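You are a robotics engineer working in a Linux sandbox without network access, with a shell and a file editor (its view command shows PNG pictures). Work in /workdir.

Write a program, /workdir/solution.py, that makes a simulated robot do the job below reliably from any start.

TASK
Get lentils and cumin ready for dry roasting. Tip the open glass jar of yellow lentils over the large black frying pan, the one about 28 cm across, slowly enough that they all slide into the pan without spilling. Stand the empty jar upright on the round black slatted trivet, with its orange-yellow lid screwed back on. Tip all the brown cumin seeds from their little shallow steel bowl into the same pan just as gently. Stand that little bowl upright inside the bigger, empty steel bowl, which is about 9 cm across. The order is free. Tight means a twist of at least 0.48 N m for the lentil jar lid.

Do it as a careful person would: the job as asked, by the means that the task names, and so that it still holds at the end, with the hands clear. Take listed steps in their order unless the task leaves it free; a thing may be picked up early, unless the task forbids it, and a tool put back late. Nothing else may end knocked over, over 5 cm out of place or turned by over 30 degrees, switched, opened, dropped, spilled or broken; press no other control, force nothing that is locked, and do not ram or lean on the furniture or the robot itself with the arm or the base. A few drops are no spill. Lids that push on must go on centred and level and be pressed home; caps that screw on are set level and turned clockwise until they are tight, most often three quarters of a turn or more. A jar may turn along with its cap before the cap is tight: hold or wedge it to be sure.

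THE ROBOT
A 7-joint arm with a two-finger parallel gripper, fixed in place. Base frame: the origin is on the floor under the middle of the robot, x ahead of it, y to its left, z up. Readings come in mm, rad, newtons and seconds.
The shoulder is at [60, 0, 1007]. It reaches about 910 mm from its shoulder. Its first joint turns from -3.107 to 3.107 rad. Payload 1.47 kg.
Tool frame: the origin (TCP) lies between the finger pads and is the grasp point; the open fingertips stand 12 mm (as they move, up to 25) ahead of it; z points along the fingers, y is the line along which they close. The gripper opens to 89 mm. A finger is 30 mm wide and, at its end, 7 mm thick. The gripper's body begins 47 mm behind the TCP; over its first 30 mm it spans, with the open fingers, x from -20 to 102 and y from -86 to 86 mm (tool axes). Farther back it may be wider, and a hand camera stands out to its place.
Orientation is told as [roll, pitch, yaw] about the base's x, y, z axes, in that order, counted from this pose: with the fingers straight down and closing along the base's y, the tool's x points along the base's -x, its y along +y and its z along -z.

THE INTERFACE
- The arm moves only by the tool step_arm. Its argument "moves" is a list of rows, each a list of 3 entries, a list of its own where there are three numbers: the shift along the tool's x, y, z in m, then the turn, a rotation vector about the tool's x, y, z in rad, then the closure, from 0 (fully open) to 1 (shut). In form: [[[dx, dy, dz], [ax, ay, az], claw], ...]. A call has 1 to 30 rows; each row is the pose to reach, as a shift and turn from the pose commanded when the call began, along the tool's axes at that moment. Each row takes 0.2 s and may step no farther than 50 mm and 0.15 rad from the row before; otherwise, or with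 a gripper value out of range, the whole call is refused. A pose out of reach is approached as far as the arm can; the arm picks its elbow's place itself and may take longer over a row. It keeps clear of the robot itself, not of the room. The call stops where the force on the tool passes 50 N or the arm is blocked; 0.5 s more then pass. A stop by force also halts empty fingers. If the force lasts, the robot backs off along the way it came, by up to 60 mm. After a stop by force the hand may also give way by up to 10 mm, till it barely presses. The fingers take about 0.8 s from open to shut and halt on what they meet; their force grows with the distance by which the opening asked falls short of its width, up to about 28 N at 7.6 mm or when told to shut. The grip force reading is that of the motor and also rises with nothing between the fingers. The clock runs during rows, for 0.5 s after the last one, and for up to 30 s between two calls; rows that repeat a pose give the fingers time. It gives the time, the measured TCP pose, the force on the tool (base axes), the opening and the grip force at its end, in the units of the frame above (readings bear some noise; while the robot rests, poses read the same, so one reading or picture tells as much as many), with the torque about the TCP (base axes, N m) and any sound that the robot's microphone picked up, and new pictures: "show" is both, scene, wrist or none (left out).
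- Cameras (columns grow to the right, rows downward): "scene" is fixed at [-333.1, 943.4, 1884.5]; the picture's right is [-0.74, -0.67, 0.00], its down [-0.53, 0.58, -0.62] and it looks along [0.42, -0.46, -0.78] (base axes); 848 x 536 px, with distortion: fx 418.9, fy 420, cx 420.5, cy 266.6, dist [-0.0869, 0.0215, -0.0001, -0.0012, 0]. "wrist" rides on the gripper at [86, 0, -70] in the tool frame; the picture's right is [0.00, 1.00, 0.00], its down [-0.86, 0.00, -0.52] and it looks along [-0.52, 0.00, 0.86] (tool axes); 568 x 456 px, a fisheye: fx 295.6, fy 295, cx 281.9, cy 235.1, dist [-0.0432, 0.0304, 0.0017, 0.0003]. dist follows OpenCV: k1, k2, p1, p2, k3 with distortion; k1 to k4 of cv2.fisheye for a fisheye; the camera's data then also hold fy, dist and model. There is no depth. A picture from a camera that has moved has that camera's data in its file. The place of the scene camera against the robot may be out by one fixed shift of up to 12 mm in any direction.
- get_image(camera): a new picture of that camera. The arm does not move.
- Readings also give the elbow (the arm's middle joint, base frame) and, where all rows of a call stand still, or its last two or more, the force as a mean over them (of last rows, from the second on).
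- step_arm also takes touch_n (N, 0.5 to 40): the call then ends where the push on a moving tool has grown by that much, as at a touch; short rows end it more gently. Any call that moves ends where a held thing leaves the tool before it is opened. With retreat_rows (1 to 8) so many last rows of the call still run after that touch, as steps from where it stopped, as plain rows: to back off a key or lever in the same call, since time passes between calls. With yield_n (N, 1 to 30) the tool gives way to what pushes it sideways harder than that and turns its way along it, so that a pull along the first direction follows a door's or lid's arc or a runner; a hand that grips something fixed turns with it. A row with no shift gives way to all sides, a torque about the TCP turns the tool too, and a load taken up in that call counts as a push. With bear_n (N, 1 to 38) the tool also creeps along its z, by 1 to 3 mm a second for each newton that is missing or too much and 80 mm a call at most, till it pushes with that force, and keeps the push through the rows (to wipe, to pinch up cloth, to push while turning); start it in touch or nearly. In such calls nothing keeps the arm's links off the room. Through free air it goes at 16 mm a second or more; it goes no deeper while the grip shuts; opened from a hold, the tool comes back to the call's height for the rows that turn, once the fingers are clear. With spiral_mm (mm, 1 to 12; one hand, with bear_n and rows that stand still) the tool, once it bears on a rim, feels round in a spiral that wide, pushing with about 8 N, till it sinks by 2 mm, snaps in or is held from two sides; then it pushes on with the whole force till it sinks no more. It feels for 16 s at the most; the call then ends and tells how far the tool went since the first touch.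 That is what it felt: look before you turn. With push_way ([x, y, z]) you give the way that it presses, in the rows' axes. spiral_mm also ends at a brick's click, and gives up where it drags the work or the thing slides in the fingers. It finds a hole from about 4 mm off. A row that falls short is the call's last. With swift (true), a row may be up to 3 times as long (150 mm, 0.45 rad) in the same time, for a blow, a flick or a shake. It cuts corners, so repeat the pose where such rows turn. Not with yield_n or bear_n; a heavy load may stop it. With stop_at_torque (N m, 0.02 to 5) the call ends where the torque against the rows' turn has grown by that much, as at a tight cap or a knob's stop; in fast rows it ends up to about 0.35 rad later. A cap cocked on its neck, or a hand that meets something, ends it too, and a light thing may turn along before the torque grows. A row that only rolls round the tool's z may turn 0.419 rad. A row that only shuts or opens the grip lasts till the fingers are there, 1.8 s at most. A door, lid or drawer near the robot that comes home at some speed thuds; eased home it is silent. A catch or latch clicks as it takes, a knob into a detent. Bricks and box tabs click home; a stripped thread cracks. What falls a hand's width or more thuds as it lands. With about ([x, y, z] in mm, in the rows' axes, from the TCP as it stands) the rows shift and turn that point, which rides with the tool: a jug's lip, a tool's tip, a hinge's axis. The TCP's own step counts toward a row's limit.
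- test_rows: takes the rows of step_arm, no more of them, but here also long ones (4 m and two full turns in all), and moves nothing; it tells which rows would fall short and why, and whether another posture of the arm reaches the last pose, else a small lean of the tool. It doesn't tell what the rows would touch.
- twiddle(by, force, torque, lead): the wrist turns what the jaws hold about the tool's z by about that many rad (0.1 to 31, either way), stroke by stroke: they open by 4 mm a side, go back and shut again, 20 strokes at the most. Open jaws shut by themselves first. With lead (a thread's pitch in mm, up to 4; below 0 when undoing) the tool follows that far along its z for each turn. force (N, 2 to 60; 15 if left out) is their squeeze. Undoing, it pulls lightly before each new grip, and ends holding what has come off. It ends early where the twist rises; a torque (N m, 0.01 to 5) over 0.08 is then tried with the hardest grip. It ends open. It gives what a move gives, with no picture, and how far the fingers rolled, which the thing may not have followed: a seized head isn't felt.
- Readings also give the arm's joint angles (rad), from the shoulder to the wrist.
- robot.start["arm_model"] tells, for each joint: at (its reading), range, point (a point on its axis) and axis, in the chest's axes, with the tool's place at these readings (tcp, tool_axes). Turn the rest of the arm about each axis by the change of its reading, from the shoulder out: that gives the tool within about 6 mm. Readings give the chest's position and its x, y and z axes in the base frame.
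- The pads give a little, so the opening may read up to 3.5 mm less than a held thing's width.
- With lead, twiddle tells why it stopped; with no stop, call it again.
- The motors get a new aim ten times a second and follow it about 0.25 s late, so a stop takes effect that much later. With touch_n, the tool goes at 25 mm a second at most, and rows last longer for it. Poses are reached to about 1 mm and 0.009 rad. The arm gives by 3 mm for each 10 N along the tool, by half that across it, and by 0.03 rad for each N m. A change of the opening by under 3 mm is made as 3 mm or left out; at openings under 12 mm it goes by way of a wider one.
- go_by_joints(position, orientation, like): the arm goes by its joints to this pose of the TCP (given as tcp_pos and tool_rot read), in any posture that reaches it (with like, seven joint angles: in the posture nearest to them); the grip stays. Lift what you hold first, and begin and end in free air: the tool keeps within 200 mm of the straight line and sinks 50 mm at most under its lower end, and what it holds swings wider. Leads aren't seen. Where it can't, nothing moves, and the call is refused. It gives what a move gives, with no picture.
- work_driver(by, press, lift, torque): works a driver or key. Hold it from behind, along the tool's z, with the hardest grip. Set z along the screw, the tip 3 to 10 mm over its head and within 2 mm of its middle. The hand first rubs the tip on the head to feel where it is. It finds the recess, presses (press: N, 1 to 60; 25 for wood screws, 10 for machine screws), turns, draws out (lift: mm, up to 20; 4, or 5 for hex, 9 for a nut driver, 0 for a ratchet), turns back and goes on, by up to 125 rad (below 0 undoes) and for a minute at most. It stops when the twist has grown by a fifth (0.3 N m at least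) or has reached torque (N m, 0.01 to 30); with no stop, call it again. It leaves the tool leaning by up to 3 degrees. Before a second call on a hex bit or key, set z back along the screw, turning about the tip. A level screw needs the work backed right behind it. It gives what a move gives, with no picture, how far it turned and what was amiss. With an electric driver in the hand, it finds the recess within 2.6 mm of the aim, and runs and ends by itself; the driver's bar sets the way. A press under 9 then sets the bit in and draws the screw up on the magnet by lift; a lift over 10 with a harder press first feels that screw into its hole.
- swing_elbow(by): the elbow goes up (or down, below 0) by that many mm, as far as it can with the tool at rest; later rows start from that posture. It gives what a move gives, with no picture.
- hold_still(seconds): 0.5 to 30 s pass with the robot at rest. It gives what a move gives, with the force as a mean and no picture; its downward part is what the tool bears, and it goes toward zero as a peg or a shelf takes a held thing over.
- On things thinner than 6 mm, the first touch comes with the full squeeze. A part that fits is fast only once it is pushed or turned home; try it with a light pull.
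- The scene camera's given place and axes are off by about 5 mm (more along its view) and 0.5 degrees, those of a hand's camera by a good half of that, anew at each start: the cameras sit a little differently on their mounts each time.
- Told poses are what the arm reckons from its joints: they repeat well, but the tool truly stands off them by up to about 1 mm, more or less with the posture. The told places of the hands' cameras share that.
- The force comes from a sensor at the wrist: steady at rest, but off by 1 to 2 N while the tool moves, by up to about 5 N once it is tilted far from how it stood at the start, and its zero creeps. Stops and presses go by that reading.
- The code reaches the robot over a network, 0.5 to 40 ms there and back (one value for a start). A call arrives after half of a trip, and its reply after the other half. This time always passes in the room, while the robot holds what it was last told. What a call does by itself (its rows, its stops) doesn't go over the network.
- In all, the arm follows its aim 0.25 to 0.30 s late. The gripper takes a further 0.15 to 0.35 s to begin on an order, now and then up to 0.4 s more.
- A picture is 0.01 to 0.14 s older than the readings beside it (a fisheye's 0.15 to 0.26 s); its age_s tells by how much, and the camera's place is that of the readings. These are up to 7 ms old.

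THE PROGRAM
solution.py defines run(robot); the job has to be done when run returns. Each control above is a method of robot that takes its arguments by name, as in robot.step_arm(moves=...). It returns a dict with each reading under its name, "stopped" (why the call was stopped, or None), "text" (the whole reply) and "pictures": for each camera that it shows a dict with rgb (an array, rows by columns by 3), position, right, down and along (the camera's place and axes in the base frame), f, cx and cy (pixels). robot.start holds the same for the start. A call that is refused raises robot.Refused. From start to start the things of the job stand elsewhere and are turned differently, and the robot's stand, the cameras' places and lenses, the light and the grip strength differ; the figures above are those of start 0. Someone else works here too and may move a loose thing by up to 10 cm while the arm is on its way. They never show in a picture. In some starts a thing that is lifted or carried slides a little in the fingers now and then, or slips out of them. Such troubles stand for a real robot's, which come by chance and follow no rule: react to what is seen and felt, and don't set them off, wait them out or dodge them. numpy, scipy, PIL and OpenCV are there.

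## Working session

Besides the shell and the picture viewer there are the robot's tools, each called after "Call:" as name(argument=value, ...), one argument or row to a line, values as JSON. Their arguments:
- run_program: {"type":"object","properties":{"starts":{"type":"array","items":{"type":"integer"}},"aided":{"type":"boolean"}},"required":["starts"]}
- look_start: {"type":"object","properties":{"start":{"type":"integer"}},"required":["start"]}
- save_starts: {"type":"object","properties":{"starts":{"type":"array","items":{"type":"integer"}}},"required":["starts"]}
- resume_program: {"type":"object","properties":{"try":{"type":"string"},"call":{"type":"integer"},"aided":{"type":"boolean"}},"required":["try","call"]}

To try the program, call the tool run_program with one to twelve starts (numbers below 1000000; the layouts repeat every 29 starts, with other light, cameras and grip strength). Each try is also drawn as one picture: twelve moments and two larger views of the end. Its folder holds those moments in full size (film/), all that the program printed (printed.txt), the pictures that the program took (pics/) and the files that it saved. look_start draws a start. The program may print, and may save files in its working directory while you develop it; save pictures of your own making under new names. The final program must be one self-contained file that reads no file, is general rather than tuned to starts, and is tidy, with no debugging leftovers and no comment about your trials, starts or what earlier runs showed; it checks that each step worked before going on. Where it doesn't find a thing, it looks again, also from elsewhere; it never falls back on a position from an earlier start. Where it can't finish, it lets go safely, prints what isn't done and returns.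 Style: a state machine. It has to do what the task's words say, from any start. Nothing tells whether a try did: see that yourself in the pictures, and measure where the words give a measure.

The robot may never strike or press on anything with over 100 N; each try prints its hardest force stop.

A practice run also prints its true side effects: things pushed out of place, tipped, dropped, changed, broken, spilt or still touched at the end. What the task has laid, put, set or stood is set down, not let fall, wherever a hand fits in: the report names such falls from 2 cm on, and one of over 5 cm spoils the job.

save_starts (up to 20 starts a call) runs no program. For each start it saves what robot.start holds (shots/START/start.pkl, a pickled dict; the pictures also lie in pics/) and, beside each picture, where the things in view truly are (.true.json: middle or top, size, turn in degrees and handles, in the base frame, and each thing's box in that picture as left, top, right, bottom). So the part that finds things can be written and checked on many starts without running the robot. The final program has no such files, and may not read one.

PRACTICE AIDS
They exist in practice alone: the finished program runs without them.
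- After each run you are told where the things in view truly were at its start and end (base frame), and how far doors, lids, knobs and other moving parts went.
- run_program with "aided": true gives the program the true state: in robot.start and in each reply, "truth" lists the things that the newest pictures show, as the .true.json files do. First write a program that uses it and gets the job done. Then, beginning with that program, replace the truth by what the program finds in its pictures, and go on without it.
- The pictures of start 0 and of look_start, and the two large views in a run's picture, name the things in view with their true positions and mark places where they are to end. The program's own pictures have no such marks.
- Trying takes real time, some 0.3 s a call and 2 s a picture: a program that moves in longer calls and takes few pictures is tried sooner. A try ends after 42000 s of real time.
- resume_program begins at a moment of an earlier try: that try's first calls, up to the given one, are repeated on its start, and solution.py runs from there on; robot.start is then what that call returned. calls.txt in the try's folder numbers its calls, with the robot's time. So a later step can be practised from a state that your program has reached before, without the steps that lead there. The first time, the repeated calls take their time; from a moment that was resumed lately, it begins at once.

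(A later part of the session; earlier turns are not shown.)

```bash
cd /workdir; cat -n dev/main.py | sed -n 1,420p
```

```text
     1	"""Tips the lentils and the cumin into the frying pan and puts the jar and the little bowl away.
     2	
     3	Lengths are in mm and angles in rad. A "height" is counted from the counter top.
     4	Every thing of the job is round, so the wrist camera finds it as a level circle of known size.
     5	"""
     6	from contextlib import suppress
     7	from dataclasses import dataclass, replace
     8	
     9	import cv2
    10	import numpy as np
    11	from scipy import ndimage
    12	from scipy.optimize import least_squares, minimize
    13	from scipy.spatial.transform import Rotation
    14	from scipy.special import expit
    15	
    16	rad = np.radians
    17	UP = np.array([0., 0., 1.])
    18	TOOL_ZERO = np.diag([-1., 1., -1.])     # the tool's axes at roll = pitch = yaw = 0
    19	SHOULDER = np.array([60., 0.])
    20	CAMERA = np.array([86., 0., -70.])      # in the tool's axes
    21	OPEN = 89.
    22	COUNTER = 915.
    23	TRAVEL = 175.                           # at this height the fingers pass over everything
    24	SIDE_REACH = 440.                       # nearer than this the arm cannot fold for a side grip
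    25	TIGHT = 0.48                            # N m
    26	TWIST = 0.62                            # N m, the most that the lid is given
    27	PRESS = 46.5                            # N, just under the arm's force stop
    28	MAX_TRIES = 8
    29	GOALS = {'lentils': 'the lentils in the pan',
    30	         'lid': 'the lid screwed tight on the jar',
    31	         'jar': 'the jar on the trivet',
    32	         'cumin': 'the cumin in the pan',
    33	         'bowl': 'the little bowl in the steel bowl'}
    34	
    35	
    36	class Setback(Exception):
    37	    """A step did not work out; its state is begun afresh."""
    38	
    39	
    40	# ---------------------------------------------------------------- geometry
    41	
    42	def turn(vector):
    43	    return Rotation.from_rotvec(vector).as_matrix()
    44	
    45	
    46	def turn_vector(matrix):
    47	    return Rotation.from_matrix(matrix).as_rotvec()
    48	
    49	
    50	def heading(azimuth):
    51	    return np.array([np.cos(azimuth), np.sin(azimuth), 0.])
    52	
    53	
    54	def bearing(point):
    55	    return np.arctan2(point[1] - SHOULDER[1], point[0] - SHOULDER[0])
    56	
    57	
    58	def apart(a, b):
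    59	    return np.linalg.norm(np.asarray(a)[..., :2] - np.asarray(b)[..., :2], axis=-1)
    60	
    61	
    62	def reach(point):
    63	    return apart(point, SHOULDER)
    64	
    65	
    66	def at(place, height):
    67	    return np.array([place[0], place[1], COUNTER + height])
    68	
    69	
    70	def polar(azimuth, distance, height=0.):
    71	    return at(SHOULDER, height) + distance * heading(azimuth)
    72	
    73	
    74	SPOKES = np.array([heading(a) for a in np.linspace(0, 2 * np.pi, 96, endpoint=False)])
    75	
    76	
    77	def rings(place, height, radii):
    78	    """Points on level circles, as [radius, spoke, xyz]; the height may differ by spoke."""
    79	    return at(place, 0) + np.reshape(height, (-1, 1)) * UP + np.reshape(radii, (-1, 1, 1)) * SPOKES
    80	
    81	
    82	@dataclass(frozen=True)
    83	class Pose:
    84	    """A tool pose. With no lean the fingers point down; they lean out towards the azimuth."""
    85	    point: np.ndarray
    86	    azimuth: float
    87	    lean: float = 0.
    88	    roll: float = 0.
    89	
    90	    @property
    91	    def axes(self):
    92	        return (turn([0, 0, self.azimuth]) @ turn([0, -self.lean, 0])
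    93	                @ np.diag([1., -1., -1.]) @ turn([0, 0, self.roll]))
    94	
    95	    @property
    96	    def height(self):
    97	        return self.point[2] - COUNTER
    98	
    99	    def shifted(self, by):
   100	        return replace(self, point=self.point + by)
   101	
   102	    def raised_to(self, height):
   103	        return replace(self, point=at(self.point, height))
   104	
   105	
   106	def bent(pose):
   107	    """A side pose made flat enough to keep the wrist bent: loaded and straight, the arm shakes."""
   108	    return replace(pose, lean=max(pose.lean, rad(47 + pose.height / 8))) if pose.lean > rad(40) else pose
   109	
   110	
   111	def facing(place, height, lean=0., roll=0., short=0.):
   112	    """The pose at a place, or that much short of it, with the hand in line with the shoulder."""
   113	    azimuth = bearing(place)
   114	    return Pose(at(place, height) - short * heading(azimuth), azimuth, lean, roll)
   115	
   116	
   117	def camera_over(place, height, lean=rad(20), short=0.):
   118	    pose = facing(place, height, lean, short=short)
   119	    return pose.shifted(-pose.axes @ CAMERA)
   120	
   121	
   122	def between(a, b, step, angle, arc):
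   123	    """Rows from one pose to another, in a line or in an arc round the shoulder."""
   124	    swing = abs(b.azimuth - a.azimuth) + abs(b.lean - a.lean) + abs(b.roll - a.roll)
   125	    length = np.linalg.norm(b.point - a.point) * (1.3 if arc else 1)
   126	    poses = []
   127	    for t in np.linspace(0, 1, int(np.ceil(max(length / step, swing / angle, 1))) + 1)[1:]:
   128	        def mix(of):
   129	            return of(a) + t * (of(b) - of(a))
   130	        point = mix(lambda p: p.point)
   131	        if arc:
   132	            point = polar(mix(lambda p: bearing(p.point)), mix(lambda p: reach(p.point)), point[2] - COUNTER)
   133	        poses.append(Pose(point, mix(lambda p: p.azimuth), mix(lambda p: p.lean), mix(lambda p: p.roll)))
   134	    return poses
   135	
   136	
   137	def fingertip(gap):
   138	    """How far the fingertips stand ahead of the TCP."""
   139	    return 25 - 13 * (gap / OPEN) ** 3
   140	
   141	
   142	def hand_outline(gap):
   143	    """Points on the outside of fingers, gripper and wrist, in the tool's axes."""
   144	    half = gap / 2
   145	    slices = np.array([(fingertip(gap), -15, 15, half + 7), (-25, -15, 15, half + 28),
   146	                       (-47, -20, 20, half + 42), (-77, -20, 102, half + 42),
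   147	                       (-90, -38, 102, 50), (-170, -45, 45, 50)])
   148	    points = [(x, y * width, z)
   149	              for a, b in zip(slices, slices[1:]) for z, low, high, width in np.linspace(a, b, 5)
   150	              for x in (low, high) for y in np.linspace(-1, 1, 9)]
   151	    return np.array(points + [(-120, y, z) for y in (-45, 0, 45) for z in (-200, -245, -290)])
   152	
   153	
   154	# ---------------------------------------------------------------- the things
   155	
   156	ANY = (-9, 9)
   157	WARM_INSIDE, DARK_INSIDE, BRIGHT_INSIDE = (0, -1), (1, 0), (-1, 0)
   158	
   159	
   160	@dataclass(frozen=True)
   161	class Band:
   162	    """A ring of a thing, with its range of log brightness and log warmth against its surround."""
   163	    height: float
   164	    radii: tuple
   165	    bright: tuple = ANY
   166	    warm: tuple = ANY
   167	
   168	
   169	@dataclass(frozen=True)
   170	class Kind:
   171	    """The size of a thing, and how it looks in one of its conditions."""
   172	    name: str
   173	    radius: float
   174	    height: float
   175	    rim: float                  # radius of the circle that is looked for
   176	    rim_height: float
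   177	    edge: tuple                 # how brightness and warmth change outward across that circle
   178	    bands: tuple
   179	    alone: bool = True          # it has bare counter round it
   180	    base: float = 0.            # height of what it stands on
   181	    steel: bool = False         # the circle is its shiny floor, which has to go with a lip above it
   182	
   183	
   184	NEUTRAL = (-0.25, 0.2)
   185	PAN = Kind('frying pan', 140, 50, 138.5, 50, DARK_INSIDE,
   186	           (Band(50, (115, 132), (-9, -0.15), NEUTRAL),), alone=False)
   187	TRIVET = Kind('trivet', 90, 18, 89.3, 18, DARK_INSIDE, (Band(18, (60, 87), (-9, -0.15), NEUTRAL),))
   188	LID = Kind('lid', 34.5, 15, 34, 15, WARM_INSIDE, (Band(15, (5, 31), (-0.6, 9), (0.3, 9)),))
   189	JAR = Kind('jar', 39, 123, 34.5, 106, WARM_INSIDE, (Band(106, (32, 33.5), warm=(0.12, 9)),))
   190	CAPPED_JAR = Kind('jar', 39, 127, 34, 127, WARM_INSIDE, (Band(127, (5, 31), warm=(0.3, 9)),), alone=False)
   191	CUMIN = Kind('little bowl', 31, 22, 29.5, 22, (1, -0.5), (Band(15, (3, 22), (-9, -0.4), (0.2, 0.7)),))
   192	LITTLE_BOWL = Kind('little bowl', 31, 22, 24.5, 3, BRIGHT_INSIDE,
   193	                   (Band(4, (26, 29), (-9, -0.3), NEUTRAL), Band(4, (3, 20), (-0.35, 9), NEUTRAL)), steel=True)
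   194	STEEL_BOWL = Kind('steel bowl', 44, 40, 36, 4, BRIGHT_INSIDE,
   195	                  (Band(4, (37, 40), (-9, -0.2)), Band(4, (3, 30), (-0.45, 9), NEUTRAL)), steel=True)
   196	JAR_ON_TRIVET = replace(CAPPED_JAR, base=TRIVET.height)
   197	NESTED_BOWL = replace(LITTLE_BOWL, alone=False, base=4, bands=(Band(22, (32, 36), bright=(-9, -0.5)),))
   198	
   199	
   200	def within_reach(kind, place):
   201	    return 250 < reach(place) < 720 + kind.radius and rad(-60) < bearing(place) < rad(106)
   202	
   203	
   204	def outline(kind, place, margin=2.):
   205	    levels = ((0, kind.radius), (0.8 * kind.height, kind.radius), (kind.height, kind.rim))
   206	    return np.vstack([rings(place, kind.base + height, radius + margin)[0] for height, radius in levels])
   207	
   208	
   209	# ---------------------------------------------------------------- seeing
   210	
   211	class View:
   212	    """A wrist picture as log brightness, log warmth (red over blue) and marks of edges."""
   213	
   214	    def __init__(self, picture, tcp, tool, gap, mount):
   215	        self.picture = picture
   216	        self.origin = picture['position'] + tool @ mount
   217	        self.axes = np.column_stack([picture['right'], picture['down'], picture['along']])
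   218	        log = np.log(cv2.GaussianBlur(picture['rgb'].astype(np.float32), (0, 0), 0.9) + 12)
   219	        colour = np.dstack([log.mean(2), log[..., 0] - log[..., 2]])
   220	        slope = np.sqrt(sum((g ** 2).sum(2) for g in self.slopes(colour)))
   221	        self.layers = np.dstack([colour, slope > max(0.04, 3 * np.median(slope))])
   222	        self.clear = np.zeros(slope.shape, np.uint8)
   223	        cv2.circle(self.clear, (int(picture['cx']), int(picture['cy'])), int(picture['f']), 1, -1)
   224	        self.clear[int(picture['cy'] + 0.58 * picture['f']):] = 0
   225	        half, tip = gap / 2, fingertip(gap) + 2
   226	        finger = ((half - 2, tip), (half + 9, tip), (half - 2, -30), (half + 20, -20))
   227	        link = ((half, -18), (half + 36, -28), (half + 36, -50), (half / 2, -50))
   228	        for side in (-1, 1):
   229	            for part in (finger, link):
   230	                self.hide(tcp + np.array([(x, side * y, z) for x in (-15, 17) for y, z in part]) @ tool.T)
   231	
   232	    @staticmethod
   233	    def slopes(image):
   234	        return [cv2.Sobel(image, cv2.CV_32F, *way, scale=1 / 8) for way in ((1, 0), (0, 1))]
   235	
   236	    def pixels(self, points):
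   237	        p = self.picture
   238	        local = (points - self.origin) @ self.axes
   239	        side = np.hypot(local[..., 0], local[..., 1]) + 1e-9
   240	        angle = np.arctan2(side, local[..., 2])
   241	        scale = angle * np.polyval([*p['dist'][::-1], 1], np.minimum(angle, 1.3) ** 2) / side
   242	        return (local[..., :2] * scale[..., None] * [p['f'], p['fy']] + [p['cx'], p['cy']]).astype(np.float32)
   243	
   244	    def hide(self, points):
   245	        cv2.fillConvexPoly(self.clear, cv2.convexHull(self.pixels(points).astype(np.int32)), 0)
   246	
   247	    def sample(self, points):
   248	        """The layers at a 2-D array of points, and which of the points are in view."""
   249	        pixels = self.pixels(points)
   250	        return (cv2.remap(self.layers, pixels, None, cv2.INTER_LINEAR, borderMode=cv2.BORDER_REPLICATE),
   251	                cv2.remap(self.clear, pixels, None, cv2.INTER_NEAREST) > 0)
   252	
   253	    def pixel_size(self, place, height):
   254	        return np.linalg.norm(at(place, height) - self.origin) / self.picture['f']
   255	
   256	    def near_side(self, kind, place):
   257	        """The spokes on which the camera sees the thing's outer wall."""
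   258	        return SPOKES @ (self.origin - at(place, 0)) > kind.radius
   259	
   260	    def edge_share(self, grid, radius, least_seen):
   261	        """For each point of a level grid: the share of the circle round it that shows as an edge."""
   262	        plan, seen = self.sample(grid)
   263	        gx, gy = self.slopes(plan[..., :2])
   264	        weight = seen / ((gx ** 2 + gy ** 2).sum(2) + 0.02 ** 2)
   265	        cells = radius / apart(grid[0, 0], grid[0, 1])
   266	        v, u = np.mgrid[-int(cells) - 4:int(cells) + 5, -int(cells) - 4:int(cells) + 5]
   267	        ring = np.exp(-0.5 * (np.hypot(u, v) - cells) ** 2)
   268	        ring, twice = ring / ring.sum(), 2 * np.arctan2(v, u)
   269	
   270	        def gather(image, kernel):
   271	            return cv2.filter2D(image.astype(np.float32), -1, kernel, borderType=cv2.BORDER_CONSTANT)
   272	        share = (gather((gx ** 2 - gy ** 2).sum(2) * weight, ring * np.cos(twice))
   273	                 + gather(2 * (gx * gy).sum(2) * weight, ring * np.sin(twice)))
   274	        return share.clip(0) / np.maximum(gather(seen, ring), least_seen)
   275	
   276	    def circles(self, kind, place, within):
   277	        """Centres of circles like the kind's, each with its share of edge."""
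   278	        height, least_seen = kind.base + kind.rim_height, 0.7 if kind.alone else 0.35
   279	        step = max(self.pixel_size(place, height), kind.rim / 40)
   280	        ticks = np.arange(-within - kind.radius, within + kind.radius, step)
   281	        grid = at(place, height) + np.dstack([*np.meshgrid(ticks, ticks), np.zeros((len(ticks),) * 2)])
   282	        share = self.edge_share(grid, kind.rim, least_seen)
   283	        if kind.steel:
   284	            lip = self.edge_share(grid + (kind.height - kind.rim_height) * UP, kind.radius - 1, least_seen)
   285	            share = np.sqrt(share * lip)
   286	        peaks = (share == ndimage.maximum_filter(share, 7)) & (share > 0.25) & (apart(grid, place) < within)
   287	        return [(share[peaks][k], grid[peaks][k][:2]) for k in np.argsort(-share[peaks])[:12]]
   288	
   289	    def surround(self, kind, place):
   290	        height = kind.base + np.where(self.near_side(kind, place), 0, kind.height)
   291	        values, seen = self.sample(rings(place, height, kind.radius + np.arange(8, 26, 2)))
   292	        return values[seen]
   293	
   294	    def likeness(self, kind, place):
   295	        """From 0 to 1: how well the colours at a place suit the kind."""
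   296	        around = self.surround(kind, place)
   297	        if len(around) < 100:
   298	            return 0.
   299	        score = np.clip(2 - 4 * around[:, 2].mean(), 0.2, 1) if kind.alone else 1.
   300	        for band in kind.bands:
   301	            values, seen = self.sample(rings(place, kind.base + band.height, np.linspace(*band.radii, 6)))
   302	            if not seen.any():
   303	                return 0.
   304	            contrast = np.median(values[seen], 0) - np.median(around, 0)
   305	            for value, (low, high) in zip(contrast, (band.bright, band.warm)):
   306	                score *= np.clip(1 + min(value - low, high - value) / 0.1, 0.3, 1)
   307	        return score
   308	
   309	    def fit(self, kind, place):
   310	        """Centre and radius of the rim, from its edge along the spokes."""
   311	        height, radius = kind.base + kind.rim_height, kind.rim
   312	        for width in np.array([4., 3., 2.]) * max(1, self.pixel_size(place, height)):
   313	            radii = radius + np.linspace(-width, width, 31)
   314	            outer, seen = self.sample(rings(place, height, radii + 0.7))
   315	            step = (outer - self.sample(rings(place, height, radii - 0.7))[0])[..., :2] @ kind.edge
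   316	            use = seen.all(0) & (step.max(0) > 0.02) & ~self.near_side(kind, place)
   317	            if use.sum() < 20:
   318	                break
   319	            spokes, found = SPOKES[use, :2], radii[step.argmax(0)][use]
   320	            *shift, radius = least_squares(
   321	                lambda v: np.append(spokes @ v[:2] + v[2] - found, 2 * (v[2] - kind.rim)),
   322	                [0, 0, radius], loss='soft_l1', f_scale=0.4).x
   323	            place = place + shift
   324	        return place, radius
   325	
   326	    def sightings(self, kind, place, within):
   327	        """(score, place) of all that might be the thing, best first."""
   328	        found = [(share * self.likeness(kind, centre), centre)
   329	                 for share, centre in self.circles(kind, place, within)]
   330	        return sorted(found, key=lambda sighting: -sighting[0])
   331	
   332	    def locate(self, kind, place, within, sure=0.45, possible=lambda place: True):
   333	        found = [centre for score, centre in self.sightings(kind, place, within) if score > sure and possible(centre)]
   334	        return self.fit(kind, found[0])[0] if found else None
   335	
   336	    def held_lid(self, tcp, tool):
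   337	        """From its outline: the lid's middle along the tool's x and z, and its tilt times its radius."""
   338	        def misfit(guess, width):
   339	            middle, axes = tcp + tool @ [guess[0], 0, guess[1]], tool @ turn([0, guess[2] / LID.rim, 0])
   340	            near = SPOKES @ axes.T @ (self.origin - middle) > LID.rim
   341	            radii = LID.rim + width * np.linspace(-1, 1, 6)
   342	            points = radii[:, None, None] * SPOKES + np.outer(near - 0.5, UP) * LID.height
   343	            bright, warm, _ = np.moveaxis(self.sample(middle + points @ axes.T)[0], -1, 0)
   344	            orange = warm if width > 2 else np.exp(bright) * np.sinh(warm / 2) / 15     # linear for the fine fit
   345	            return -np.tanh((orange[:3] - orange[3:]).mean(0)).mean()
   346	
   347	        def refine(guess):
   348	            for width in (8, 3, 1.2):
   349	                options = dict(initial_simplex=guess + np.eye(4, 3) * width / 2, xatol=0.05)
   350	                guess = minimize(misfit, guess, width, 'Nelder-Mead', options=options).x
   351	            return guess
   352	
   353	        return min((refine(np.array([0, LID_AHEAD + by, 0])) for by in (0, -10)), key=lambda fit: misfit(fit, 1.2))
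   354	
   355	    def covered(self, kind, place, radius, warmth):
   356	        """The area (mm2) of a vessel's floor that has the warm colour of food."""
   357	        radii = np.arange(0.5, radius)
   358	        values, seen = self.sample(rings(place, 5, radii))
   359	        warm = seen & (values[..., 1] - np.median(self.surround(kind, place)[:, 1]) > warmth)
   360	        return warm.mean(1) @ (2 * np.pi * radii)
   361	
   362	
   363	# ---------------------------------------------------------------- moving
   364	
   365	class Arm:
   366	    def __init__(self, robot):
   367	        self.robot, self.reply = robot, robot.start
   368	        self.claw = 0.
   369	        self.pose = None        # the pose last aimed at
   370	
   371	    @property
   372	    def point(self):
   373	        return np.array(self.reply['tcp_pos'], float)
   374	
   375	    @property
   376	    def axes(self):
   377	        return Rotation.from_euler('xyz', self.reply['tool_rot']).as_matrix() @ TOOL_ZERO
   378	
   379	    @property
   380	    def height(self):
   381	        return self.point[2] - COUNTER
   382	
   383	    @property
   384	    def gap(self):
   385	        return self.reply['finger_gap']
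   386	
   387	    @property
   388	    def twisted(self):
   389	        """Whether the elbow has wandered to the side."""
   390	        return abs(self.reply['joint angles'][2]) > 1.
   391	
   392	    @property
   393	    def force(self):
   394	        return np.array(self.reply.get('mean force', self.reply['contact_force']))
   395	
   396	    @property
   397	    def torque(self):
   398	        return np.array(self.reply['torque'])
   399	
   400	    def row(self, shift, rotation):
   401	        """A row of step_arm from a shift and a turn in the base's axes."""
   402	        return [(self.axes.T @ shift / 1000).tolist(), (self.axes.T @ rotation).tolist(), self.claw]
   403	
   404	    def unfold(self, pose):
   405	        """Goes to a pose by the joints, with the elbow up and the wrist untwisted."""
   406	        like = [pose.azimuth, 0, 0, 1.6 + 0.7 * pose.lean, 0, 1.5 - 1.7 * pose.lean, pose.roll]
   407	        angles = Rotation.from_matrix(pose.axes @ TOOL_ZERO.T).as_euler('xyz')
   408	        try:
   409	            self.reply = self.robot.go_by_joints(position=pose.point.tolist(), orientation=angles.tolist(),
   410	                                                 like=[float(q) for q in like])
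   411	        except self.robot.Refused:
   412	            return False
   413	        self.pose = pose
   414	        return True
   415	
   416	    def follow(self, poses, **options):
   417	        """Runs through the poses; False where the arm stopped or fell short."""
   418	        def miss(pose):
   419	            return np.linalg.norm(pose.point - self.point) + 150 * np.linalg.norm(turn_vector(pose.axes @ self.axes.T))
   420	
```

```bash
cd /workdir; cat -n dev/main.py | sed -n 420,760p
```

```text
   420	
   421	        for first in range(0, len(poses), 30):
   422	            part = poses[first:first + 30]
   423	            askew = turn_vector(part[0].axes @ self.axes.T)
   424	            if np.linalg.norm(askew) > 0.14:
   425	                self.nudge(rotation=askew, rows=int(np.linalg.norm(askew) / 0.1) + 1)
   426	            moves = [self.row(pose.point - self.point, turn_vector(pose.axes @ self.axes.T)) for pose in part]
   427	            self.reply = self.robot.step_arm(moves=moves, **options)
   428	            self.pose = part[-1]
   429	            if self.reply['stopped'] or miss(self.pose) > 12:
   430	                self.pose = replace(min(part, key=miss), point=self.point)
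   431	                return False
   432	        return True
   433	
   434	    def go(self, pose, step=30., angle=0.1, arc=False, rest=0, **options):
   435	        for _ in range(3):
   436	            if self.follow(between(self.pose, pose, step, angle, arc) + [pose] * rest, **options):
   437	                return
   438	            why = self.reply['stopped'] or 'out of reach'
   439	            if 'body' not in why:
   440	                break
   441	            self.reply = self.robot.swing_elbow(by=100)     # up and away from the robot's body
   442	        raise Setback(f'the arm did not get there: {why}')
   443	
   444	    def rise(self, height, step=20.):
   445	        for _ in range(3):
   446	            if self.height < height - 5:
   447	                self.follow(between(self.pose, self.pose.raised_to(height), step, 0.1, False))
   448	
   449	    def nudge(self, shift=np.zeros(3), rotation=np.zeros(3), rows=1, rest=0, **options):
   450	        """Moves on from the commanded pose, which under load is not the measured one."""
   451	        moves = [self.row(shift * min(k / rows, 1), rotation * min(k / rows, 1)) for k in range(1, rows + rest + 1)]
   452	        self.reply = self.robot.step_arm(moves=moves, **options)
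   453	        rolled = turn_vector(self.pose.axes.T @ self.axes)[2]
   454	        self.pose = replace(self.pose, point=self.point, roll=self.pose.roll + rolled)
   455	
   456	    def touch_down(self, lowest, force=3.):
   457	        """Sinks till the tool or what it holds bears on something; False if it never does."""
   458	        self.nudge(rest=2)
   459	        free = self.force[2]
   460	        for _ in range(4):
   461	            before = self.height
   462	            self.nudge(UP * (lowest - before), rows=int(np.clip((before - lowest) / 2, 1, 30)), touch_n=force)
   463	            if not self.reply['stopped']:
   464	                return self.force[2] - free > force / 2
   465	            self.nudge(-UP, rest=2)
   466	            if self.force[2] - free > force / 4 or self.height > before - 0.3:
   467	                return True
   468	        return False
   469	
   470	    def set_gap(self, gap):
   471	        self.claw = float(np.clip(1 - gap / OPEN, 0, 1))
   472	        self.nudge()
   473	
   474	
   475	# ---------------------------------------------------------------- grips
   476	
   477	@dataclass(frozen=True)
   478	class Grip:
   479	    """How a thing is taken: the TCP's place against it, the openings and the way in."""
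   480	    height: float
   481	    opening: float              # gap on the way in
   482	    width: tuple                # gaps that show the thing is held
   483	    lean: float = 0.
   484	    short: float = 0.           # towards the shoulder from the thing's axis
   485	    hover: float = 60.          # the way in begins that much higher
   486	    back: float = 0.            # and that much nearer to the shoulder
   487	    play: float = 5.            # how far off its place the thing may stand
   488	    release: float = None       # gap on the way out, where there is no room for the opening
   489	
   490	    def pose(self, place, base=0., roll=0.):
   491	        return facing(place, base + self.height, self.lean, roll, self.short)
   492	
   493	    def above(self, pose):
   494	        return pose.shifted(self.hover * UP - self.back * heading(pose.azimuth))
   495	
   496	
   497	JAR_SIDE = Grip(76, OPEN, (72, 81), rad(72), short=3, hover=85, back=27)
   498	JAR_TOP = Grip(97, OPEN, (72, 81), rad(20), short=3, hover=75, back=10)
   499	LID_TOP = Grip(20.5, 82, (63, 72), hover=70)
   500	BOWL_SIDE = Grip(31, 74, (55, 64), rad(52), short=9, play=7)
   501	BOWL_TOP = Grip(27, 74, (55, 64), play=7)
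   502	BOWL_WALL = Grip(37, 28, (4.5, 12), rad(10), short=32, back=10, play=9, release=13)     # fits into the steel bowl
   503	LID_AHEAD = LID_TOP.height - LID.height / 2         # from the TCP to the held lid's middle
   504	LID_ON_NECK = 135.5             # heights of the TCP: holding the lid where its thread begins,
   505	LID_ON_RIM = 144.               # holding it on the jar's rim,
   506	PALM_ON_LID = 80.               # and with the palm on the screwed-down lid
   507	
   508	
   509	@dataclass(frozen=True)
   510	class Tipping:
   511	    """How a vessel is rolled over the pan, and where the TCP stands from the pan's middle."""
   512	    safe: float                 # up to this roll nothing runs out
   513	    last: float
   514	    short: float
   515	    aside: float
   516	
   517	
   518	JAR_TIPPING = Tipping(rad(-55), rad(-163), -15, 30)
   519	BOWL_TIPPING = Tipping(rad(-20), rad(-150), 5, 5)
   520	
   521	
   522	@dataclass
   523	class Load:
   524	    kind: Kind
   525	    grip: Grip
   526	    taken_from: np.ndarray
   527	    taken_at: Pose
   528	    shape: np.ndarray           # its outline in the tool's axes
   529	
   530	
   531	# ---------------------------------------------------------------- the job
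   532	
   533	class Job:
   534	    def __init__(self, robot):
   535	        self.robot, self.arm = robot, Arm(robot)
   536	        self.mount = np.zeros(3)    # the wrist camera's error, in the tool's axes
   537	        self.places = {}            # name: (kind, place) as last seen
   538	        self.view = None
   539	        self.load = None
   540	        self.grid = self.clutter = None
   541	        self.tipped = []            # names of the vessels, once for each tipping
   542	        self.done = set()           # keys of GOALS
   543	
   544	    # ------------------------------------------------------------ looking
   545	
   546	    def place(self, kind):
   547	        return self.places[kind.name][1]
   548	
   549	    def note(self, kind, place):
   550	        self.places[kind.name] = (kind, np.array(place[:2]))
   551	
   552	    def others(self, kind):
   553	        return [known for name, known in self.places.items() if name != kind.name]
   554	
   555	    def look(self):
   556	        arm = self.arm
   557	        picture = self.robot.get_image(camera='wrist')['pictures']['wrist']
   558	        self.view = View(picture, arm.point, arm.axes, arm.gap, self.mount)
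   559	        if self.load:
   560	            self.view.hide(arm.point + self.load.shape @ arm.axes.T)
   561	        return self.view
   562	
   563	    def look_down_on(self, kind, place):
   564	        height = kind.base + (350 if kind is PAN else 270)
   565	        self.travel(camera_over(place, height, short=max(reach(place) - 740, 30 if self.load else 0)))
   566	        return self.look()
   567	
   568	    def vacant(self, kind, place):
   569	        """Whether the thing could stand there, for all that is known of the others."""
   570	        return all(apart(place, other) > its.radius + kind.radius - 15
   571	                   for its, other in self.others(kind) if its.base == kind.base)
   572	
   573	    def inspect(self, kind, guess):
   574	        """Looks straight down on a place, and follows the thing if it stands off it."""
   575	        for _ in range(3):
   576	            if guess is None or not within_reach(kind, guess):
   577	                break
   578	            place = self.look_down_on(kind, guess).locate(kind, guess, 135, possible=lambda p: self.vacant(kind, p))
   579	            if place is not None and apart(place, guess) < 15:
   580	                self.note(kind, place)
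   581	                return place
   582	            guess = place
   583	        return None
   584	
   585	    def still_at(self, kind, place, tolerance):
   586	        """Looks from where the hand is whether a thing stands where it is expected."""
   587	        close_up = replace(kind, alone=False, bands=() if kind.steel else kind.bands)     # steel mirrors its surround
   588	        seen = self.look().locate(close_up, place, tolerance + 5, sure=0.3)
   589	        return seen is not None and apart(seen, place) < tolerance
   590	
   591	    def sweep(self, again=False):
   592	        views = []
   593	        azimuths = rad([95, 65, 35, 5, -25] if again else [95, 55, 15, -25])
   594	        for azimuth in sorted(azimuths, reverse=self.arm.pose.azimuth > azimuths.mean()):
   595	            self.travel(camera_over(polar(azimuth, 440 if again else 510), 340 if again else 420, rad(31)))
   596	            views.append(self.look())
   597	        return views
   598	
   599	    def search(self, kind, views):
   600	        """Inspects the likeliest places that the views show."""
   601	        found = [sighting for view in views for sighting in view.sightings(kind, view.origin, 380)]
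   602	        tried = []
   603	        for _, guess in sorted(found, key=lambda sighting: -sighting[0]):
   604	            if (len(tried) < 3 and within_reach(kind, guess) and self.vacant(kind, guess)
   605	                    and all(apart(guess, place) > 70 for place in tried)):
   606	                tried.append(guess)
   607	                if (place := self.inspect(kind, guess)) is not None:
   608	                    return place
   609	        return None
   610	
   611	    def find(self, kind):
   612	        """Where a thing is now. With an empty hand the whole counter is searched if need be."""
   613	        place = self.inspect(kind, self.place(kind)) if kind.name in self.places else None
   614	        for again in (False, True):
   615	            if place is None and not self.load:
   616	                place = self.search(kind, self.sweep(again))
   617	        if place is None:
   618	            raise Setback(f'the {kind.name} is not to be seen')
   619	        return place
   620	
   621	    def calibrate(self):
   622	        """Measures the camera's error on the lid: between opposite views it cancels."""
   623	        self.mount = np.zeros(3)
   624	        seen = self.find(LID)
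   625	        radius = self.view.fit(LID, seen)[1]
   626	        tool, distance = self.arm.axes, self.view.origin[2] - COUNTER - LID.height
   627	        places = []
   628	        for roll in rad([-90, 90]):
   629	            self.travel(facing(seen, TRAVEL, roll=roll))
   630	            places.append(self.look().locate(LID, seen, 20))
   631	        if any(place is None for place in places) or apart(np.mean(places, 0), seen) > 8:
   632	            raise Setback('the lid was moved')
   633	        self.mount = tool.T @ np.append(np.mean(places, 0) - seen, distance * (LID.rim / radius - 1))
   634	
   635	    def map_clutter(self, views):
   636	        """Marks where the counter shows edges that belong to no thing of the job."""
   637	        ticks = np.arange(-700., 700., 5.)
   638	        self.grid = at(SHOULDER, 0) + np.dstack([*np.meshgrid(ticks, ticks), np.zeros((len(ticks),) * 2)])
   639	        edges, looks = 0, 0.1
   640	        for view in views:
   641	            for kind, place in self.places.values():
   642	                view.hide(outline(kind, place, 10))
   643	            values, seen = view.sample(self.grid)
   644	            edges, looks = edges + values[..., 2] * seen, looks + seen
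   645	        self.clutter = edges / looks
   646	
   647	    # ------------------------------------------------------------ finding room
   648	
   649	    def clearance(self, kind, grip, pose):
   650	        points = pose.point + hand_outline(grip.opening) @ pose.axes.T
   651	        return min(np.maximum(apart(points, place) - its.radius, points[:, 2] - COUNTER - its.base - its.height).min()
   652	                   for its, place in self.others(kind))
   653	
   654	    def best_roll(self, kind, grip, place):
   655	        return max(rad(sorted(range(-150, 151, 30), key=abs)),
   656	                   key=lambda roll: min(self.clearance(kind, grip, grip.pose(place, roll=roll)), 20))
   657	
   658	    def within_grip(self, kind, grip, place, margin):
   659	        return reach(place) > SIDE_REACH and self.clearance(kind, grip, grip.pose(place)) > margin
   660	
   661	    def free_spot(self, kind, grip):
   662	        """The nearest bare spot, in the row of pan and trivet, where the hand can work on a thing."""
   663	        grid, pan = self.grid[..., :2], self.place(PAN)
   664	        row = self.place(TRIVET) - pan
   665	        behind = np.array([-row[1], row[0]]) / np.linalg.norm(row)
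   666	        depth = (grid - pan) @ behind * np.sign((pan - SHOULDER) @ behind)
   667	        along = (grid - pan) @ row / (row @ row)
   668	        good = ((reach(grid) > SIDE_REACH + 20) & (reach(grid) < 580)
   669	                & (depth > -60) & (depth < 110) & (along > 0) & (along < 1))
   670	        for its, place in self.others(kind):
   671	            good &= apart(grid, place) > kind.radius + its.radius + (45 if its is LID and kind is JAR else 25)
   672	        cost = apart(grid, self.place(kind)) + 4000 * ndimage.uniform_filter(self.clutter, int(kind.radius / 2) + 2)
   673	        for spot in grid[good][np.argsort(cost[good])]:
   674	            if self.within_grip(kind, grip, spot, 12):
   675	                return spot
   676	        raise Setback(f'there is no free spot for the {kind.name}')
   677	
   678	    # ------------------------------------------------------------ handling
   679	
   680	    def travel(self, pose):
   681	        """Up, across over everything, and down; it ends at rest."""
   682	        arm = self.arm
   683	        if not self.load and (arm.twisted or max(pose.lean, arm.pose.lean) > rad(40)):
   684	            arm.rise(TRAVEL + 50)
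   685	            arm.unfold(pose.raised_to(max(pose.height, TRAVEL + 50)))
   686	        arm.rise(TRAVEL)
   687	        self.check_load()
   688	        arm.go(pose.raised_to(max(pose.height, TRAVEL)), 25. if self.load else 40., arc=True, rest=2)
   689	        if pose.height < TRAVEL - 5:
   690	            arm.go(pose, 20., rest=2)
   691	        self.check_load()
   692	
   693	    def holds(self):
   694	        return self.load is not None and self.arm.gap > self.load.grip.width[0] - 2
   695	
   696	    def check_load(self):
   697	        if self.load and not self.holds():
   698	            raise Setback(f'the {self.load.kind.name} slipped out of the fingers')
   699	
   700	    def take(self, kind, grip, roll=0.):
   701	        arm, place = self.arm, self.place(kind)
   702	        pose = grip.pose(place, kind.base, roll)
   703	        self.travel(grip.above(pose))
   704	        if not self.still_at(kind, place, grip.play):
   705	            raise Setback(f'the {kind.name} was moved')
   706	        arm.set_gap(grip.opening)
   707	        arm.go(pose, 5., rest=1, touch_n=5)
   708	        arm.set_gap(0)
   709	        arm.nudge(rest=2)
   710	        if not grip.width[0] < arm.gap < grip.width[1]:
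   711	            raise Setback(f'the fingers missed the {kind.name}')
   712	        self.load = Load(kind, grip, place, pose, (outline(kind, place) - arm.point) @ arm.axes)
   713	
   714	    def lift_to(self, height):
   715	        self.arm.go(bent(self.arm.pose.raised_to(height)), 8., 0.04, rest=1)
   716	        self.check_load()
   717	
   718	    def headroom(self, pose):
   719	        """The least height at which hand and load pass over all that is near a pose."""
   720	        points = pose.point + np.vstack([hand_outline(self.arm.gap), self.load.shape]) @ pose.axes.T
   721	        tops = [(its.base + its.height) * (apart(points, place) < its.radius + 25)
   722	                for its, place in self.others(self.load.kind)]
   723	        return pose.height + 15 + np.max(COUNTER + np.array(tops) - points[:, 2])
   724	
   725	    def carry(self, pose):
   726	        """Takes the load over a pose, as low as the things on the way allow."""
   727	        arm = self.arm
   728	        height = max(map(self.headroom, [arm.pose] + between(arm.pose, pose, 10., 0.1, True)))
   729	        self.lift_to(height)
   730	        arm.go(bent(pose.raised_to(height)), 20., arc=True, rest=2)
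   731	        self.check_load()
   732	
   733	    def let_go(self):
   734	        grip, self.load = self.load.grip, None
   735	        self.arm.set_gap(grip.release or grip.opening)
   736	        self.arm.go(grip.above(self.arm.pose), 8.)
   737	        self.arm.set_gap(OPEN)
   738	
   739	    def lower(self, pose):
   740	        """From above the pose, lowers the load till it stands."""
   741	        arm = self.arm
   742	        arm.go(bent(pose.raised_to(min(arm.pose.height, pose.height + 20))), 15.)
   743	        touched = arm.touch_down(pose.height - 8)
   744	        self.check_load()
   745	        if not touched:
   746	            raise Setback(f'the {self.load.kind.name} found nothing to stand on')
   747	
   748	    def stand_at(self, spot):
   749	        pose = self.load.grip.pose(spot, roll=self.load.taken_at.roll)
   750	        self.carry(pose)
   751	        self.note(self.load.kind, spot)
   752	        self.lower(pose)
   753	        self.let_go()
   754	
   755	    def stand_on(self, support, kind, tolerance, beyond=0.):
   756	        """Stands the load on another thing, which is looked at again before the fingers let go."""
   757	        for _ in range(3):
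   758	            place = self.place(support)
   759	            pose = self.load.grip.pose(polar(bearing(place), reach(place) + beyond), kind.base, self.load.taken_at.roll)
   760	            self.carry(pose)
```

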